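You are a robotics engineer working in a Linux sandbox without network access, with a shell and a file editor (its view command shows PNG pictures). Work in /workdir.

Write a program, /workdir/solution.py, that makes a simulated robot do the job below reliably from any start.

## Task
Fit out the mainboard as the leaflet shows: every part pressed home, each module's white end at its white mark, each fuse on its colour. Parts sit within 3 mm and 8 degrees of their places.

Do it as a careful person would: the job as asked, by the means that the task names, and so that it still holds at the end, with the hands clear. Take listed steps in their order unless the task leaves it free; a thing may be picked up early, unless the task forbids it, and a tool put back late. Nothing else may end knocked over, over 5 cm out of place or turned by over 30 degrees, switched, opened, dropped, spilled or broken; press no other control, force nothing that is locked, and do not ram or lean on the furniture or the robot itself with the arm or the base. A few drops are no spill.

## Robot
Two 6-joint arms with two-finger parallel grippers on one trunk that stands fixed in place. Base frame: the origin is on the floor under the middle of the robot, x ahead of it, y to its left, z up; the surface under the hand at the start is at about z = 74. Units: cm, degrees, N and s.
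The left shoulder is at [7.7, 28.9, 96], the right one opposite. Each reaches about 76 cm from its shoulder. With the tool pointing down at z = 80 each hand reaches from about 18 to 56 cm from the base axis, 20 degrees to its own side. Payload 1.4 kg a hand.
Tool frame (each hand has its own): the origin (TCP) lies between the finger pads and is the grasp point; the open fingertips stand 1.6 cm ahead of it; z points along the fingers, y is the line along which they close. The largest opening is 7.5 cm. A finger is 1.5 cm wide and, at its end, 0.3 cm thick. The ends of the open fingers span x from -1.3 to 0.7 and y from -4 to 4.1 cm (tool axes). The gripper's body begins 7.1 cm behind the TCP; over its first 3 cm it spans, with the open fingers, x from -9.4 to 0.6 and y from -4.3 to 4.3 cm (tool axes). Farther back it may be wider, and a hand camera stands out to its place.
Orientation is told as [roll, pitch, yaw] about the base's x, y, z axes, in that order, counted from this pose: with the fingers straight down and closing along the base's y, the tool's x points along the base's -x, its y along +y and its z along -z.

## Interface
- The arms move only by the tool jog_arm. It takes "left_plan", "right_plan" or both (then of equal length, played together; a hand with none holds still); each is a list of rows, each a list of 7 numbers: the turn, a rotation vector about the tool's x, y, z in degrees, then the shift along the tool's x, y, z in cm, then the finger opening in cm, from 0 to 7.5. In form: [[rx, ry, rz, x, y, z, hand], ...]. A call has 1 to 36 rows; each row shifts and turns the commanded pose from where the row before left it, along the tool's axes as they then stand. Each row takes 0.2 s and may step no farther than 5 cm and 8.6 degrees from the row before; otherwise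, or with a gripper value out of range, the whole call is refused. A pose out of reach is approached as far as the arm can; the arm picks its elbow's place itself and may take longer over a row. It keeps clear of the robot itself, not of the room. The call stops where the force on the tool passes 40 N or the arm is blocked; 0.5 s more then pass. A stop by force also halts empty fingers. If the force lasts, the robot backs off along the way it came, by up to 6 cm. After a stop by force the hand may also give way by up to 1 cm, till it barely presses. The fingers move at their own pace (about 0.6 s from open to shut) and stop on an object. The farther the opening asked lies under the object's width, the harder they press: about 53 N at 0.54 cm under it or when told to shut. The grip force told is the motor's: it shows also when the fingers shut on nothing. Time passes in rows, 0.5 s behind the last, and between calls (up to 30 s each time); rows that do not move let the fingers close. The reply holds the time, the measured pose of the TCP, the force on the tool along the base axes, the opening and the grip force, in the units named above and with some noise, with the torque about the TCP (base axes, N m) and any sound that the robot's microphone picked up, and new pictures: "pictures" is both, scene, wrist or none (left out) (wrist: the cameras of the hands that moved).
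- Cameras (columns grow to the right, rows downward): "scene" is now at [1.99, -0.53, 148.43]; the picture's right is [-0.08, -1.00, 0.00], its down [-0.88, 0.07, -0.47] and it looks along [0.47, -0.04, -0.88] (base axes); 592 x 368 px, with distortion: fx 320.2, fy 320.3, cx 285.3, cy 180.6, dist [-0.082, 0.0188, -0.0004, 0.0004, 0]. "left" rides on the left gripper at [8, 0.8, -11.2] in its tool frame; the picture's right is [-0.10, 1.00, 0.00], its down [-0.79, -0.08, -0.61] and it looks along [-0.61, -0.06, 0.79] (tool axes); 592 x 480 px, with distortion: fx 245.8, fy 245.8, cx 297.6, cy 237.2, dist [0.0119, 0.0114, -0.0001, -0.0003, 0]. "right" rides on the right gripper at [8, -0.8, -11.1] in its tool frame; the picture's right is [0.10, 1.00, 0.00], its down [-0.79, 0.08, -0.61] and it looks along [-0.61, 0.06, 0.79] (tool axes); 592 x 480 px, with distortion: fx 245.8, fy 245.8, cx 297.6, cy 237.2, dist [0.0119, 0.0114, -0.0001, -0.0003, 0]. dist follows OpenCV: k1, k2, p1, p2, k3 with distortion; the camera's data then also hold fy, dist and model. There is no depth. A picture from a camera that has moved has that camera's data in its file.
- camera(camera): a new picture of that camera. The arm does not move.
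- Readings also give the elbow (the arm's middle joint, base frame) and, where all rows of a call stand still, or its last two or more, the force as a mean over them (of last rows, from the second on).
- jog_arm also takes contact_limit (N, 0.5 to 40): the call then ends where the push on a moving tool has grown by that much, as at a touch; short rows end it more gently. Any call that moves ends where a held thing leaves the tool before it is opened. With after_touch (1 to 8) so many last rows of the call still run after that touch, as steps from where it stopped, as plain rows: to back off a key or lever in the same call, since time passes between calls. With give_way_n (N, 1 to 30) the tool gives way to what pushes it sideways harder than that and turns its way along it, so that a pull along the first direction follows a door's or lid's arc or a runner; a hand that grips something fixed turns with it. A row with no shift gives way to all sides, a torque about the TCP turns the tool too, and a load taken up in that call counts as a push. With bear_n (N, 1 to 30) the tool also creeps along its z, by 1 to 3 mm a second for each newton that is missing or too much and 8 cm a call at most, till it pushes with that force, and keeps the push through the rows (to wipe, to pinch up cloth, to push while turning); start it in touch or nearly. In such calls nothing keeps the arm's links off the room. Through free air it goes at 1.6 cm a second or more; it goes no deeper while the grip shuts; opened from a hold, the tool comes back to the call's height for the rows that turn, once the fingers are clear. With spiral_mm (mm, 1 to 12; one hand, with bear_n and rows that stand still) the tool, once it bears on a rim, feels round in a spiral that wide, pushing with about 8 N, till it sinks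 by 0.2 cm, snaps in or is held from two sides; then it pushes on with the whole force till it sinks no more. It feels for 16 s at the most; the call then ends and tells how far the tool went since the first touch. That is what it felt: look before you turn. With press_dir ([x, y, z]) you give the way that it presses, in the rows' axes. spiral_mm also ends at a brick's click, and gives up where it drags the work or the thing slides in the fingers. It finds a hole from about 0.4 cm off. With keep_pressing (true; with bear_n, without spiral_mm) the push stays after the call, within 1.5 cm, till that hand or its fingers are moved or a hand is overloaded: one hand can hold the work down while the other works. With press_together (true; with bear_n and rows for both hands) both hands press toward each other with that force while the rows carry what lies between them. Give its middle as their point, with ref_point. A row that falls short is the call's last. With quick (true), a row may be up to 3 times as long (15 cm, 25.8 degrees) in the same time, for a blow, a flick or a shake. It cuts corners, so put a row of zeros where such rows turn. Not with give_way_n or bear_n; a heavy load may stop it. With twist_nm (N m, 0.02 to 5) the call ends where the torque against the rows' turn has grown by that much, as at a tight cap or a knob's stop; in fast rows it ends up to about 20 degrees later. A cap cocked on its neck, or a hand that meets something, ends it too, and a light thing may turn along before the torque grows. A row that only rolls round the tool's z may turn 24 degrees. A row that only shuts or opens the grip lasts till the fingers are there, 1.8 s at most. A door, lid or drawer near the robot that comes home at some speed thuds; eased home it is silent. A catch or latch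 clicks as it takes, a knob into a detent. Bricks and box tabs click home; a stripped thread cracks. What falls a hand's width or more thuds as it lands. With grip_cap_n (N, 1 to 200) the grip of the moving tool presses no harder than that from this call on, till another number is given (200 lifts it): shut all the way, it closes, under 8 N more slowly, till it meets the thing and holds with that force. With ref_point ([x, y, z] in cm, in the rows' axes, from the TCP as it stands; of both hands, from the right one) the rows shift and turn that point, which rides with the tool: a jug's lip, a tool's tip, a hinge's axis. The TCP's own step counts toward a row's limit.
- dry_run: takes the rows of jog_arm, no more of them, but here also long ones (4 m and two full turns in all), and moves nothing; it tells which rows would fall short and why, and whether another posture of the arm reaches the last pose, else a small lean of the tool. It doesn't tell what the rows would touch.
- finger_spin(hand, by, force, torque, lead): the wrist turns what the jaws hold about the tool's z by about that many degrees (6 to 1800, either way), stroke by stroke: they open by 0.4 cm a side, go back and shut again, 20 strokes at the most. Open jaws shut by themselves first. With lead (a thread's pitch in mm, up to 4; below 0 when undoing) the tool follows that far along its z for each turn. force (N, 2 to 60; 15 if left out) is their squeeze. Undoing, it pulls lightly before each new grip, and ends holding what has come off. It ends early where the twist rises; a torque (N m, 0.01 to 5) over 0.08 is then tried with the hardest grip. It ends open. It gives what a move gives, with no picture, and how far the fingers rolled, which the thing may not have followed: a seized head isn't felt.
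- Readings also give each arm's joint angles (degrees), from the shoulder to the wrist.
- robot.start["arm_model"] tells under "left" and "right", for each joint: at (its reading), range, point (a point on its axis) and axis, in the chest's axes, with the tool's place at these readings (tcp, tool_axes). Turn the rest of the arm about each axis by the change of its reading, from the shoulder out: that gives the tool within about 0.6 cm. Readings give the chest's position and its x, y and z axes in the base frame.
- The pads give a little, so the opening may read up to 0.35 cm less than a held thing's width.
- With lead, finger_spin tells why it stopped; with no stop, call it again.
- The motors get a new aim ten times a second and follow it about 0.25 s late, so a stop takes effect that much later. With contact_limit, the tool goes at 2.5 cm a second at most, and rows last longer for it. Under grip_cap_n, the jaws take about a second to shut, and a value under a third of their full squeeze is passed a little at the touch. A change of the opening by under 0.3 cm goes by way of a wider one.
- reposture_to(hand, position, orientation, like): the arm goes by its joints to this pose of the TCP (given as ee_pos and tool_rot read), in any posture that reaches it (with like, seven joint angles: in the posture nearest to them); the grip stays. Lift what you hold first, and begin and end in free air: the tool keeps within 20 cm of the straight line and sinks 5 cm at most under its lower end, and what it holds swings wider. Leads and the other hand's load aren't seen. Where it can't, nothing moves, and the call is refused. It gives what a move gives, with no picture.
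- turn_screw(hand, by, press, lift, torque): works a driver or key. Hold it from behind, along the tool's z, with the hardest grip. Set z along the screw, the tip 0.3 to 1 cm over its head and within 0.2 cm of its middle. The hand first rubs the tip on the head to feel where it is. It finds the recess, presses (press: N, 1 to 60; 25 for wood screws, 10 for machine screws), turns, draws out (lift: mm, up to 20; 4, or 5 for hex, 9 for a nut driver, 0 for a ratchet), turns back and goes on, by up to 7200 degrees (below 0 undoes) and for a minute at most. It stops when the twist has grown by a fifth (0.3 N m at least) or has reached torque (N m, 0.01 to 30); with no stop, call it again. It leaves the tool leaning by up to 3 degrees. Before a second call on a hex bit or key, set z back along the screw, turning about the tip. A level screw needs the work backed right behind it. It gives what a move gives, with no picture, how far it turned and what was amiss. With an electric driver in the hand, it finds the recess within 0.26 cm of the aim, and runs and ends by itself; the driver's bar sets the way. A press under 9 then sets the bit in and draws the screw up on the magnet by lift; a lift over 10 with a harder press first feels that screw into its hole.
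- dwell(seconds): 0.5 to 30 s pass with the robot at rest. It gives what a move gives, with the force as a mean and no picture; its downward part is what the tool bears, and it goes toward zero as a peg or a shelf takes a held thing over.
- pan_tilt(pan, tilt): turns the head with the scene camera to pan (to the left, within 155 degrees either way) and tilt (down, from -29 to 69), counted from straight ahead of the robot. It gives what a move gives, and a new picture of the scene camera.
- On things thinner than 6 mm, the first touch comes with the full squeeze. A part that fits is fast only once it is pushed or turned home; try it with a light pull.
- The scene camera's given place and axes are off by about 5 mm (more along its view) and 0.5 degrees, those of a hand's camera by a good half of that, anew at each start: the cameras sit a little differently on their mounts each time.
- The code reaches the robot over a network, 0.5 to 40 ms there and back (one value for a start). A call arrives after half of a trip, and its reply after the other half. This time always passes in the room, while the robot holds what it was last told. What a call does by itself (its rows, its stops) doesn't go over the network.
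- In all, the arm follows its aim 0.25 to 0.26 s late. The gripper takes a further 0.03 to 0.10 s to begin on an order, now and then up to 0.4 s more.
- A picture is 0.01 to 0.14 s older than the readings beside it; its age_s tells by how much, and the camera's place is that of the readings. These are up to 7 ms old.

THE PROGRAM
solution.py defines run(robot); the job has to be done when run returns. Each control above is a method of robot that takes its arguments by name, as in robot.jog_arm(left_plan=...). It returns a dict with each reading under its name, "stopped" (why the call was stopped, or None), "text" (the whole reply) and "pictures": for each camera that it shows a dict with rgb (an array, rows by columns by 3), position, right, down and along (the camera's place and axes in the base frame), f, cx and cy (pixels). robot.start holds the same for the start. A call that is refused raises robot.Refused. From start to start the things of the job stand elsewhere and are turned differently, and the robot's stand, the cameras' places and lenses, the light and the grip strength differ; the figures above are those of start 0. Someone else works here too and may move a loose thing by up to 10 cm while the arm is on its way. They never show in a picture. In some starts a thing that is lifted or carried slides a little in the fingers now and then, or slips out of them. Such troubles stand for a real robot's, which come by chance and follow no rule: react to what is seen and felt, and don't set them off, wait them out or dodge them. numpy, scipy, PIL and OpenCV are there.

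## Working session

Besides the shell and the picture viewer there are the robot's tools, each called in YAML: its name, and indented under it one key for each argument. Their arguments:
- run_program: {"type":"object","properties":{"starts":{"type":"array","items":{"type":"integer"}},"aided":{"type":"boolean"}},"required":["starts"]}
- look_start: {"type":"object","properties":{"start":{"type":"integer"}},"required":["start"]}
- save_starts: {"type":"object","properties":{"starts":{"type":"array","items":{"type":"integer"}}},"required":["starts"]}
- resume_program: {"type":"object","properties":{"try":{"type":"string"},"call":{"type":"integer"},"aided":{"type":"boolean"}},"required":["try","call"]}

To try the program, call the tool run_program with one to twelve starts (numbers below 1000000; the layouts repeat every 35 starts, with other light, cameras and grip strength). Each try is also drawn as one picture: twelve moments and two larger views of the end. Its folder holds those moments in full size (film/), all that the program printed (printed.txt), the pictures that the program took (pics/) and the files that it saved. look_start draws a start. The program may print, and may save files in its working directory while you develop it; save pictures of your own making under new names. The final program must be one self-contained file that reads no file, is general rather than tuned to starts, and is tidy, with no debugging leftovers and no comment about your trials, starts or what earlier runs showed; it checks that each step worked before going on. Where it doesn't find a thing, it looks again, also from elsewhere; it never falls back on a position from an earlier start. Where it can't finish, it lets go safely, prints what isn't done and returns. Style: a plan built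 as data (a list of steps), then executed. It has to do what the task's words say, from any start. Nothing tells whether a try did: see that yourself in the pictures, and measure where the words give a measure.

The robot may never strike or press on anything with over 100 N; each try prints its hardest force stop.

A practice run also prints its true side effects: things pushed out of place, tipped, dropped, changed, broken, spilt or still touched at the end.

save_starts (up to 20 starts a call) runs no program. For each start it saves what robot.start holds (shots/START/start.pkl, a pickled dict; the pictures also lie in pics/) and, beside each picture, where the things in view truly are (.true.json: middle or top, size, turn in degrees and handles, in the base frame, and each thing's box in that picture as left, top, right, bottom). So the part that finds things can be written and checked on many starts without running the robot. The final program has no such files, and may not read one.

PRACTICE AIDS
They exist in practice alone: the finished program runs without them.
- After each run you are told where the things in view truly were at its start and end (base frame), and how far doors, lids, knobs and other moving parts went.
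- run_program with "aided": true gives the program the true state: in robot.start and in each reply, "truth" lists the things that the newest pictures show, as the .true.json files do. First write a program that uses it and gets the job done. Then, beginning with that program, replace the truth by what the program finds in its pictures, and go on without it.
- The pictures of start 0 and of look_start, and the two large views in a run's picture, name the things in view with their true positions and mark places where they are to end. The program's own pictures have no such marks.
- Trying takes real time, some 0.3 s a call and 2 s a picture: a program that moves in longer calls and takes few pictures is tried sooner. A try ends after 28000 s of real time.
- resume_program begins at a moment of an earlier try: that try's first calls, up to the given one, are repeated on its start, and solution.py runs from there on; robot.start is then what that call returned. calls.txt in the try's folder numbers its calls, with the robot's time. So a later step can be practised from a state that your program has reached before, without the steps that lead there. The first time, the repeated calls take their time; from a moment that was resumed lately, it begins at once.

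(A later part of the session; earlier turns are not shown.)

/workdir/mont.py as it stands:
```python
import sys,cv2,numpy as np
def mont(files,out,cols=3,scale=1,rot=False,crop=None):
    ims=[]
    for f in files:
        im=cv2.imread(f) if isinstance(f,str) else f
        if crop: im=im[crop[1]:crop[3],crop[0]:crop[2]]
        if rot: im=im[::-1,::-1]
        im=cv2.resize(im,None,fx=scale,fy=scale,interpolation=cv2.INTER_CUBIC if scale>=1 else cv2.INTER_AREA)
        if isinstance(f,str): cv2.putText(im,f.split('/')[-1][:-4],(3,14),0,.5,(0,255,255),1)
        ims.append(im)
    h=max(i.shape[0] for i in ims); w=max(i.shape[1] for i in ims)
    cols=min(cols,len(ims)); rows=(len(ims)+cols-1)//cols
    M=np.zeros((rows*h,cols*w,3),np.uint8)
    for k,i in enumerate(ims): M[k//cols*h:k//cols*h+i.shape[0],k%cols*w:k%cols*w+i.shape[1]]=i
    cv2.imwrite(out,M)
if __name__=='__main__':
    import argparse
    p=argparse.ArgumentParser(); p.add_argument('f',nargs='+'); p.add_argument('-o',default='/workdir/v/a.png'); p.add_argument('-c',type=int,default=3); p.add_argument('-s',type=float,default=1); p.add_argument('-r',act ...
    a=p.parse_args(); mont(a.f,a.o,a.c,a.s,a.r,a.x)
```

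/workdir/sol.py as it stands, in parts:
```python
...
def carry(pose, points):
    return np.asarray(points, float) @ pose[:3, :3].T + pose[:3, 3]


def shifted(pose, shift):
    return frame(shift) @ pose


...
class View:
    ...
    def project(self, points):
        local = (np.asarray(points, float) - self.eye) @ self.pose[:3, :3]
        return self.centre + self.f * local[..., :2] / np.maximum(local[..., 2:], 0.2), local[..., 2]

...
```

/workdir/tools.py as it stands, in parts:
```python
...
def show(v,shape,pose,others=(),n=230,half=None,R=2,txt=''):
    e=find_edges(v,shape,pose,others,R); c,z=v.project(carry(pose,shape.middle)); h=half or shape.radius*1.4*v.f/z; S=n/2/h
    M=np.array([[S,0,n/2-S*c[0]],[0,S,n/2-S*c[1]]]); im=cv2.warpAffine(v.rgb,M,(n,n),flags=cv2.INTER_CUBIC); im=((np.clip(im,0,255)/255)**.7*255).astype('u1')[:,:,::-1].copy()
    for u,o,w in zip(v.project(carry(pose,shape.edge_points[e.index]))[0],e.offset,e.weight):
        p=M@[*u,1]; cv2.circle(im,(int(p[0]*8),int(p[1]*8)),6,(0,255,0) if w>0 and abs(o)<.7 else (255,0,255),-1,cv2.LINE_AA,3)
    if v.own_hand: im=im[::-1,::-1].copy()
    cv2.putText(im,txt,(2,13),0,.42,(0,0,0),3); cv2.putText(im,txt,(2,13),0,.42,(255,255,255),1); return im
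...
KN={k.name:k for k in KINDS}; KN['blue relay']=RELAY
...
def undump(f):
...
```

resume_program:
  try: "runs/010_start0"
  call: 33
  aided: true

```text
start 0: the program ran to its end; ended at 395 s after 189 calls; force stops 1, the hardest at 40 N; side effects: cb driver0 is still touched; picture: runs/019_start0/film.png
truly, at the start (base frame, cm): processor module middle [52.2, 13.4, 74.7], turned -124.0 degrees; screen module middle [61.5, -5.0, 74.7], turned -133.0 degrees; driver module middle [30.0, 5.6, 75.1], turned -116.0 degrees; driver module middle [32.9, -0.3, 75.1], turned 141.0 degrees; driver module middle [54.1, 5.0, 75.1], turned 29.0 degrees; driver module middle [40.1, 15.0, 75.1], turned 148.0 degrees; driver module middle [59.5, 5.5, 75.1], turned -15.0 degrees; blue relay middle [48.8, -29.7, 75.1], turned 111.0 degrees; blue relay middle [42.5, -31.6, 75.1], turned -102.0 degrees; red fuse middle [24.9, 2.3, 74.2], turned 3.0 degrees; blue fuse middle [35.6, -13.5, 74.2], turned -106.0 degrees; yellow fuse middle [27.3, -1.5, 74.2], turned -25.0 degrees; terminal plug middle [30.4, 9.5, 75.0], turned -19.0 degrees; terminal plug middle [27.1, -28.2, 75.0], turned -34.0 degrees; terminal plug middle [34.9, -18.4, 75.0], turned 13.0 degrees; terminal plug middle [60.0, -16.2, 75.0], turned 12.0 degrees
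truly, at the end (base frame, cm): processor module middle [44.0, -1.0, 76.3], turned -90.0 degrees; screen module middle [46.3, -5.2, 76.1], turned -89.0 degrees; driver module middle [49.3, -14.0, 76.7], turned -95.0 degrees; driver module middle [32.9, -0.3, 75.1], turned 141.0 degrees; driver module middle [54.1, 5.0, 75.1], turned 29.0 degrees; driver module middle [40.1, 15.0, 75.1], turned 148.0 degrees; driver module middle [59.5, 5.5, 75.1], turned -15.0 degrees; blue relay middle [48.8, -29.7, 75.1], turned 111.0 degrees; blue relay middle [42.5, -31.6, 75.1], turned -102.0 degrees; red fuse middle [24.9, 2.3, 74.2], turned 3.0 degrees; blue fuse middle [35.6, -13.5, 74.2], turned -106.0 degrees; yellow fuse middle [27.3, -1.5, 74.2], turned -25.0 degrees; terminal plug middle [30.4, 9.5, 75.0], turned -19.0 degrees; terminal plug middle [27.1, -28.2, 75.0], turned -34.0 degrees; terminal plug middle [34.9, -18.4, 75.0], turned 13.0 degrees; terminal plug middle [60.0, -16.2, 75.0], turned 12.0 degrees
truly, parts that move: yellow button plunger slides from 0 (shut) to 2 (open) mm: -0 at the start, -0 to -0 on the way, -0 at the end
```

```bash
cd /workdir; grep -v -e "  board" -e "  held" -e "\] peck" -e "\] push" runs/019_start0/out.txt | cut -c1-230
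```

```text
[0] plan screen module cost 2.49 take 0.64 stops 0
[0] ===== screen module right axis 0 tilt -30.00 [60.85 -6.87 74.7 ] stop None
[2] confirm 0.79 [ 0.19  0.04  0.14  0.95 -0.06 -1.52]
[4] over 0.79 115 [-0.08  0.21 -0.22  0.2   0.03 -0.41] tips over foot 2.21 F -0.60 off [-0.04 -0.21  1.74 -0.32  0.36  0.8 ]
[6] felt 0.83 104 [-0.03  0.06 -0.38  0.05 -0.44  0.32] tips over foot 0.21 F 4.40 off [ 0.25 -0.07 -0.27  0.32  0.18 -0.27]
[9] ready 0.76 107 [-0.08 -0.01  0.24 -0.13 -0.04  0.02] tips over foot 0.18 F 0.10 off [ 0.04  0.06 -0.29  0.52 -0.4  -0.12]
[12] held 0.68 76 [-0.06 -0.03  0.07  0.16  0.35 -0.51] gap 2.70
[14] high off [ 0.46 -0.17  2.68 -0.73 -0.24 -0.49] F 0.30 ('screen module', [44.3, -5.4, 79.0], -90.0, 2)
[93] seated? 0.27 34 [ 0.   -0.01  0.25 -0.66 -3.4  -0.77] ('screen module', [46.3, -5.2, 76.1], -89.0, 180)
[93] plan processor module cost 2.18 take 0.07 stops 0
[93] ===== processor module left axis 0 tilt -6.00 [52.25 11.88 74.7 ] stop None
[96] confirm 0.93 [ 0.03  0.27 -0.29  0.93 -1.26 -1.94]
[98] over 0.98 141 [ 0.01  0.08  0.02  0.41  0.03 -0.04] tips over foot 2.12 F 0.40 off [ 0.22 -0.26  1.63 -1.1   0.01  0.26]
[100] felt 0.94 136 [-0.03  0.   -0.09 -0.02  0.44 -0.05] tips over foot 0.16 F 9.20 off [ 0.11 -0.07 -0.33  0.19 -0.57 -0.51]
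[103] ready 0.95 137 [ 0.06  0.04  0.09 -0.34  0.08  0.12] tips over foot 0.19 F 0.80 off [-0.06  0.12 -0.29  0.47  0.14 -0.36]
[106] held 0.93 115 [ 0.01  0.02  0.05 -0.02  0.34 -0.17] gap 4.34
[108] high off [ 0.34 -0.16  3.61 -0.85 -0.29 -0.07] F -0.40 ('processor module', [44.3, -1.2, 79.8], -90.0, 1)
[166] seated? 0.96 134 [-0.    0.    0.03 -0.04 -0.78  0.26] ('processor module', [44.0, -1.0, 76.3], -90.0, 0)
[166] plan driver module cost 0.32 take 0.18 stops 0
[166] ===== driver module 4 right axis 1 tilt 0.00 [29.78  4.92 75.13] stop None
[169] confirm 0.83 [-0.26  0.31  0.04  0.69 -0.43 -2.34]
[171] over 0.94 117 [-0.13  0.07  0.21  0.27  0.04  0.74] tips over foot 2.67 F -0.30 off [ 0.54  0.05  1.31 -0.24 -0.24 -0.72]
[173] felt 0.75 97 [-0.27  0.05  0.12  0.63  0.6   0.68] tips over foot -0.32 F 8.40 off [ 0.18 -0.07 -1.69 -1.27 -0.22 -1.06]
[176] ready 0.93 118 [ 0.23 -0.07 -0.01 -0.15 -0.49 -0.31] tips over foot 1.35 F 1.20 off [-0.19  0.17 -0.02  0.17  0.39  0.11]
[179] held 0.84 85 [ 0.13 -0.06  0.01  0.41 -0.32  0.03] gap 1.23
[181] high off [-0.08  0.47  3.31  0.07 -0.2  -0.39] F 1.80 ('driver module', [49.3, -13.0, 79.8], -91.0, 1)
[189]    call {} stopped in row 5 (right hand): the force on the tool passed its limit at 40 N (the readings are from after the stop); the commanded pose is now the measured one [] F [1.4, 0.3, -0.1]
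[189] TROUBLE stopped in row 5 (right hand): the force on the tool passed its limit at 40 N (the readings are from after the stop); the commanded pose is now the measured one
```

```bash
cd /workdir; grep  -e "\] peck" -e "\] push" runs/019_start0/out.txt | cut -c1-130; python3 mont.py $(ls runs/019_start0/snap/*.png | head -24) -c 8 -s 0.7
```

```text
[16] peck0 off [-0.24  0.04  0.68  0.41  0.03  0.4 ] F 4.50 ('screen module', [43.6, -5.2, 77.0], -89.0, 1)
[18] push off [-0.73  0.12 -0.36  0.43  1.11  0.27] F 23.80 ('screen module', [43.6, -5.2, 76.9], -89.0, 1)
[18] RESULT screen module stir 0 extra [0. 0.] peck [-0.24  0.04  0.68  0.41  0.03  0.4 ] push [-0.73  0.12 -0.36  0.43  1.11  0.2
[21] peck0.35 off [-0.    0.05  0.45  0.14 -0.31  0.25] F 4.20 ('screen module', [43.8, -5.2, 76.7], -89.0, 1)
[23] push off [-0.53  0.13 -0.92  0.65  0.24  0.13] F 21.90 ('screen module', [43.8, -5.2, 76.3], -89.0, 1)
[23] RESULT screen module stir 0.35 extra [ 0. -0.] peck [-0.    0.05  0.45  0.14 -0.31  0.25] push [-0.53  0.13 -0.92  0.65  0.24
[26] peck0 off [-0.03 -0.02  0.56 -0.83  1.49  0.71] F 3.60 ('screen module', [43.8, -5.2, 76.8], -90.0, 1)
[28] push off [-0.48  0.07 -0.87  0.63  1.04 -0.18] F 22.00 ('screen module', [43.8, -5.2, 76.3], -90.0, 1)
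[28] RESULT screen module stir 0 extra [0.11 0.05] peck [-0.03 -0.02  0.56 -0.83  1.49  0.71] push [-0.48  0.07 -0.87  0.63  1.04 
[31] peck0.35 off [ 0.01 -0.01  0.56  0.15 -0.44 -0.24] F 5.10 ('screen module', [43.8, -5.2, 76.8], -91.0, 1)
[33] push off [-0.41 -0.08 -0.8   0.09  0.29 -0.06] F 21.90 ('screen module', [43.8, -5.2, 76.3], -90.0, 1)
[33] RESULT screen module stir 0.35 extra [-0.06  0.07] peck [ 0.01 -0.01  0.56  0.15 -0.44 -0.24] push [-0.41 -0.08 -0.8   0.09  
[36] peck0 off [ 0.15  0.11  0.68  0.17 -0.39 -0.21] F 5.60 ('screen module', [43.9, -5.1, 77.0], -90.0, 1)
[38] push off [-0.28 -0.37 -0.56 -0.18  0.77 -0.16] F 22.40 ('screen module', [43.8, -5.2, 76.3], -90.0, 1)
[38] RESULT screen module stir 0 extra [0.04 0.04] peck [ 0.15  0.11  0.68  0.17 -0.39 -0.21] push [-0.28 -0.37 -0.56 -0.18  0.77 
[41] peck0.35 off [-0.01 -0.    0.48  0.09 -0.16 -0.05] F 3.50 ('screen module', [43.8, -5.2, 76.8], -90.0, 1)
[43] push off [-0.44  0.12 -0.84  1.22  0.58 -0.57] F 22.20 ('screen module', [43.8, -5.2, 76.3], -90.0, 1)
[43] RESULT screen module stir 0.35 extra [0.   0.07] peck [-0.01 -0.    0.48  0.09 -0.16 -0.05] push [-0.44  0.12 -0.84  1.22  0.
[46] peck0 off [-0.07 -0.01  0.6   0.08 -0.15 -0.05] F 5.60 ('screen module', [43.7, -5.2, 76.9], -90.0, 1)
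[48] push off [-0.41  0.17 -0.82  1.53  0.38 -0.6 ] F 21.00 ('screen module', [43.8, -5.2, 76.3], -90.0, 1)
[48] RESULT screen module stir 0 extra [-0.09 -0.02] peck [-0.07 -0.01  0.6   0.08 -0.15 -0.05] push [-0.41  0.17 -0.82  1.53  0.3
[51] peck0.35 off [-0.01 -0.01  0.53  0.05 -0.29  0.05] F 4.50 ('screen module', [43.8, -5.2, 76.8], -90.0, 1)
[53] push off [-0.43  0.14 -0.85  1.39  0.19 -0.43] F 21.40 ('screen module', [43.8, -5.2, 76.3], -90.0, 1)
[53] RESULT screen module stir 0.35 extra [-0.06  0.07] peck [-0.01 -0.01  0.53  0.05 -0.29  0.05] push [-0.43  0.14 -0.85  1.39  
[56] peck0 off [-0.11 -0.    0.64 -0.04 -0.03  0.05] F 5.20 ('screen module', [43.7, -5.2, 76.9], -90.0, 1)
[58] push off [-0.42 -0.07 -0.8   0.25  0.31  0.33] F 23.60 ('screen module', [43.8, -5.2, 76.3], -90.0, 1)
[58] RESULT screen module stir 0 extra [ 0.   -0.04] peck [-0.11 -0.    0.64 -0.04 -0.03  0.05] push [-0.42 -0.07 -0.8   0.25  0.3
[61] peck0.35 off [-0.01 -0.01  0.49  0.2  -0.33  0.09] F 6.60 ('screen module', [43.8, -5.2, 76.8], -90.0, 1)
[63] push off [-0.45  0.1  -0.85  1.03  0.4  -0.21] F 21.50 ('screen module', [43.8, -5.2, 76.3], -90.0, 1)
[63] RESULT screen module stir 0.35 extra [-0.09 -0.03] peck [-0.01 -0.01  0.49  0.2  -0.33  0.09] push [-0.45  0.1  -0.85  1.03  
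[66] peck0 off [ 0.01 -0.01  0.55 -0.01 -0.07 -0.07] F 4.60 ('screen module', [43.8, -5.2, 76.8], -90.0, 1)
[68] push off [-0.45  0.12 -0.85  1.16  0.55 -0.39] F 20.50 ('screen module', [43.8, -5.2, 76.3], -90.0, 1)
[68] RESULT screen module stir 0 extra [ 0. -0.] peck [ 0.01 -0.01  0.55 -0.01 -0.07 -0.07] push [-0.45  0.12 -0.85  1.16  0.55 -0
[71] peck0.35 off [-0.01 -0.    0.5   0.37  0.04  0.05] F 3.30 ('screen module', [43.8, -5.2, 76.8], -90.0, 1)
[73] push off [-0.32 -0.36 -0.58  0.46  0.96  0.19] F 20.70 ('screen module', [43.8, -5.2, 76.3], -90.0, 0)
[73] RESULT screen module stir 0.35 extra [0. 0.] peck [-0.01 -0.    0.5   0.37  0.04  0.05] push [-0.32 -0.36 -0.58  0.46  0.96  
[76] peck0 off [-0.11 -0.01  0.64  0.08  0.17  0.03] F 4.70 ('screen module', [43.7, -5.2, 76.9], -90.0, 1)
[78] push off [-0.46  0.03 -0.86  0.69  0.33  0.17] F 22.00 ('screen module', [43.8, -5.2, 76.3], -90.0, 1)
[78] RESULT screen module stir 0 extra [-0. -0.] peck [-0.11 -0.01  0.64  0.08  0.17  0.03] push [-0.46  0.03 -0.86  0.69  0.33  0
[81] peck0.35 off [ 0.01 -0.01  0.54  0.16  0.02  0.12] F 3.70 ('screen module', [43.8, -5.2, 76.8], -90.0, 1)
[83] push off [-0.47  0.01 -0.85  0.59  0.96  0.25] F 22.50 ('screen module', [43.8, -5.2, 76.3], -90.0, 0)
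[83] RESULT screen module stir 0.35 extra [-0. -0.] peck [ 0.01 -0.01  0.54  0.16  0.02  0.12] push [-0.47  0.01 -0.85  0.59  0.96
[86] peck0 off [-0.07 -0.01  0.61 -0.24  0.11  0.  ] F 2.90 ('screen module', [43.7, -5.2, 76.9], -90.0, 1)
[88] push off [-0.41 -0.09 -0.8  -0.31  0.81  0.08] F 23.10 ('screen module', [43.8, -5.2, 76.3], -90.0, 1)
[88] RESULT screen module stir 0 extra [0. 0.] peck [-0.07 -0.01  0.61 -0.24  0.11  0.  ] push [-0.41 -0.09 -0.8  -0.31  0.81  0.0
[110] peck0 off [ 0.02  0.04  0.6   0.24 -0.06  0.49] F 6.20 ('processor module', [44.0, -1.0, 76.8], -89.0, 0)
[112] push off [-0.    0.05  0.05  0.94 -0.44  0.26] F 25.10 ('processor module', [44.0, -1.0, 76.3], -90.0, 1)
[112] RESULT processor module stir 0 extra [0. 0.] peck [ 0.02  0.04  0.6   0.24 -0.06  0.49] push [-0.    0.05  0.05  0.94 -0.44 
[115] peck0.35 off [-0.    0.05  0.13  0.63 -0.39 -0.14] F 4.80 ('processor module', [44.0, -1.0, 76.4], -90.0, 0)
[117] push off [ 0.    0.05  0.05  0.85 -0.51 -0.12] F 25.60 ('processor module', [44.0, -1.0, 76.3], -90.0, 1)
[117] RESULT processor module stir 0.35 extra [ 0. -0.] peck [-0.    0.05  0.13  0.63 -0.39 -0.14] push [ 0.    0.05  0.05  0.85 -
[120] peck0 off [-0.02  0.04  0.17  0.53  0.   -0.1 ] F 4.40 ('processor module', [44.0, -1.0, 76.4], -90.0, 0)
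[122] push off [-0.01  0.05  0.05  0.63 -0.2  -0.15] F 25.30 ('processor module', [44.0, -1.0, 76.3], -90.0, 0)
[122] RESULT processor module stir 0 extra [0.11 0.05] peck [-0.02  0.04  0.17  0.53  0.   -0.1 ] push [-0.01  0.05  0.05  0.63 -0
[125] peck0.35 off [-0.04  0.04  0.5  -0.28 -0.07  0.11] F 7.90 ('processor module', [44.0, -1.0, 76.7], -90.0, 1)
[127] push off [-0.01  0.05  0.05  0.04 -0.27 -0.06] F 24.40 ('processor module', [44.0, -1.0, 76.3], -90.0, 1)
[127] RESULT processor module stir 0.35 extra [-0.06  0.07] peck [-0.04  0.04  0.5  -0.28 -0.07  0.11] push [-0.01  0.05  0.05  0.
[130] peck0 off [ 0.06  0.04  0.62 -0.14 -0.26 -0.15] F 7.30 ('processor module', [44.0, -1.0, 76.9], -90.0, 1)
[132] push off [ 0.    0.05  0.05  0.54 -0.33 -0.22] F 25.00 ('processor module', [44.0, -1.0, 76.3], -90.0, 0)
[132] RESULT processor module stir 0 extra [0.04 0.04] peck [ 0.06  0.04  0.62 -0.14 -0.26 -0.15] push [ 0.    0.05  0.05  0.54 -0
[135] peck0.35 off [ 0.17 -0.04  0.69 -0.28 -0.48  0.09] F 6.40 ('processor module', [44.2, -1.1, 76.9], -90.0, 1)
[137] push off [ 0.19 -0.01  0.64  0.8  -1.32 -0.35] F 26.00 ('processor module', [44.2, -1.1, 76.9], -90.0, 1)
[137] RESULT processor module stir 0.35 extra [0.   0.07] peck [ 0.17 -0.04  0.69 -0.28 -0.48  0.09] push [ 0.19 -0.01  0.64  0.8 
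[140] peck0 off [ 0.02  0.04  0.6   0.51 -0.2  -0.04] F 6.00 ('processor module', [44.0, -1.0, 76.8], -90.0, 0)
[142] push off [ 0.    0.05  0.05  0.65 -0.16 -0.08] F 24.30 ('processor module', [44.0, -1.0, 76.3], -90.0, 0)
[142] RESULT processor module stir 0 extra [-0.09 -0.02] peck [ 0.02  0.04  0.6   0.51 -0.2  -0.04] push [ 0.    0.05  0.05  0.65 
[145] peck0.35 off [-0.04  0.04  0.55 -0.13  0.03  0.2 ] F 6.10 ('processor module', [44.0, -1.0, 76.8], -90.0, 1)
[147] push off [-0.02  0.05  0.05  0.18 -0.13 -0.1 ] F 26.00 ('processor module', [44.0, -1.0, 76.3], -90.0, 0)
[147] RESULT processor module stir 0.35 extra [-0.06  0.07] peck [-0.04  0.04  0.55 -0.13  0.03  0.2 ] push [-0.02  0.05  0.05  0.
[150] peck0 off [0.02 0.04 0.58 0.22 0.37 0.05] F 6.50 ('processor module', [44.0, -1.0, 76.8], -90.0, 0)
[152] push off [ 0.    0.05  0.05  0.88 -0.34 -0.16] F 24.60 ('processor module', [44.0, -1.0, 76.3], -90.0, 0)
[152] RESULT processor module stir 0 extra [ 0.   -0.04] peck [0.02 0.04 0.58 0.22 0.37 0.05] push [ 0.    0.05  0.05  0.88 -0.34 
[155] peck0.35 off [-0.06  0.04  0.6   0.08  0.02  0.16] F 7.20 ('processor module', [43.9, -1.0, 76.8], -90.0, 0)
[157] push off [-0.02  0.04  0.05  0.6  -0.1  -0.11] F 24.80 ('processor module', [44.0, -1.0, 76.3], -90.0, 0)
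[157] RESULT processor module stir 0.35 extra [-0.09 -0.03] peck [-0.06  0.04  0.6   0.08  0.02  0.16] push [-0.02  0.04  0.05  0.
[160] peck0 off [-0.04  0.04  0.31  0.15  0.15 -0.09] F 5.30 ('processor module', [44.0, -1.0, 76.6], -90.0, 0)
[162] push off [-0.03  0.04  0.04  0.49  0.02 -0.08] F 24.30 ('processor module', [44.0, -1.0, 76.3], -90.0, 0)
[162] RESULT processor module stir 0 extra [ 0. -0.] peck [-0.04  0.04  0.31  0.15  0.15 -0.09] push [-0.03  0.04  0.04  0.49  0.0
[183] peck0 off [ 0.09 -0.19  0.92 -2.64 -0.64  2.92] F 4.70 ('driver module', [49.5, -13.7, 77.4], -91.0, 1)
[185] push off [ 0.07 -0.21  0.89 -0.15 -0.19  0.73] F 25.90 ('driver module', [49.5, -13.8, 77.4], -93.0, 2)
[185] RESULT driver module stir 0 extra [0. 0.] peck [ 0.09 -0.19  0.92 -2.64 -0.64  2.92] push [ 0.07 -0.21  0.89 -0.15 -0.19  0.
[188] peck0.35 off [ 0.04 -0.28  0.93  1.61  0.33 -0.83] F 6.30 ('driver module', [49.4, -13.9, 77.4], -95.0, 4)
```

View /workdir/v/a.png

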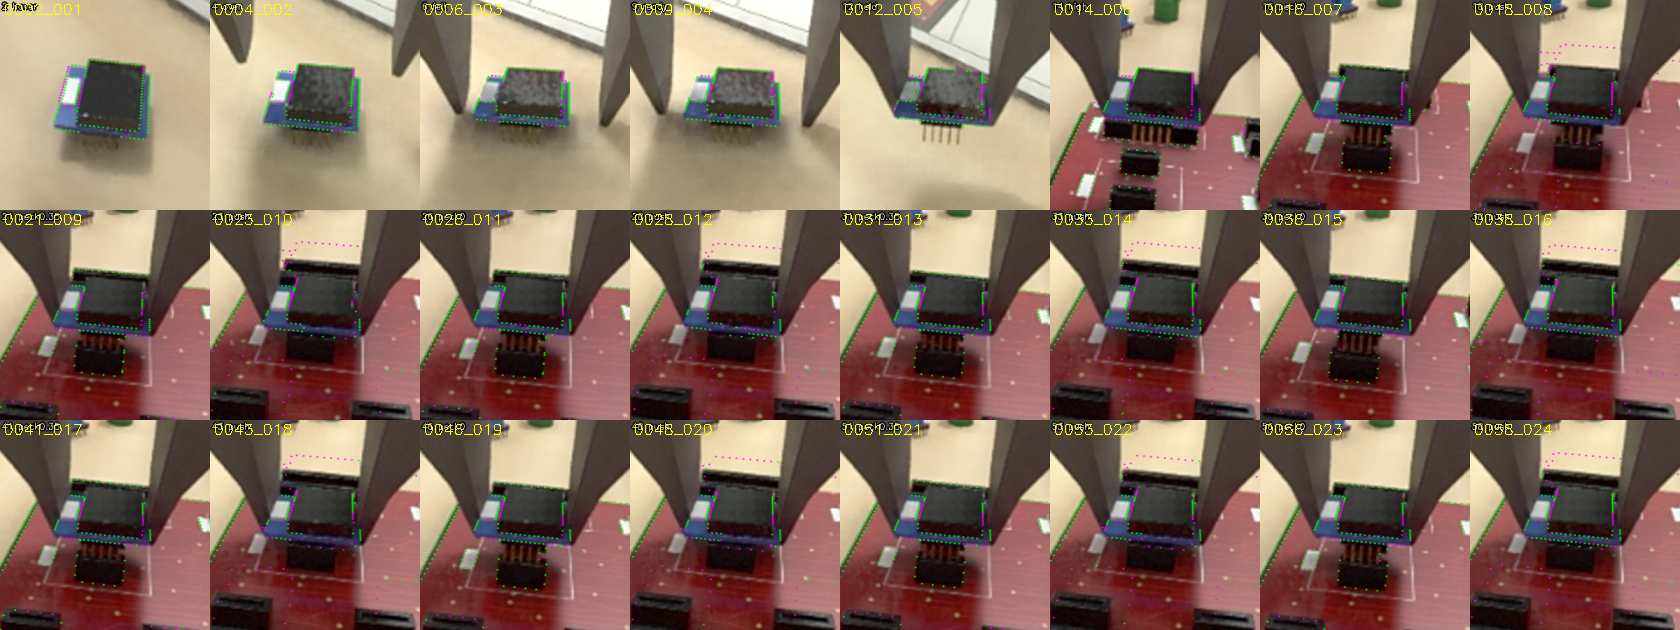

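```bash
cd /workdir; cat > y4.py <<'EOF'
from tools import *
import glob,sys
ims=[]
for f in sys.argv[1:]:
    d=undump(f); k=KN[d[0]]; v,p,oth=d[1],d[4],d[5]
    c,z=v.project(carry(p,k.shape.middle)); h=k.shape.radius*1.15*v.f/z
    ims.append(show(v,k.shape,p,oth,n=400,half=h,txt=f.split('/')[-1])); 
    ims.append(show(v,k.shape,shifted(p,Z*100),oth,n=400,half=h) if 0 else None)
    S=200/h; M=np.array([[S,0,200-S*c[0]],[0,S,200-S*c[1]]]); im=cv2.warpAffine(v.rgb,M,(400,400),flags=cv2.INTER_LANCZOS4); ims[-1]=((np.clip(im,0,255)/255)**.55*255).astype('u1')[::-1,::-1,::-1].copy()
mont(ims[::2]+ims[1::2],'v/a.png',len(ims)//2)
EOF
python3 y4.py runs/019_start0/snap/0171_over.pkl runs/019_start0/snap/0173_felt.pkl runs/019_start0/snap/0179_held.pkl runs/019_start0/snap/0183_peck0.pkl
```

```text
(no output)
```

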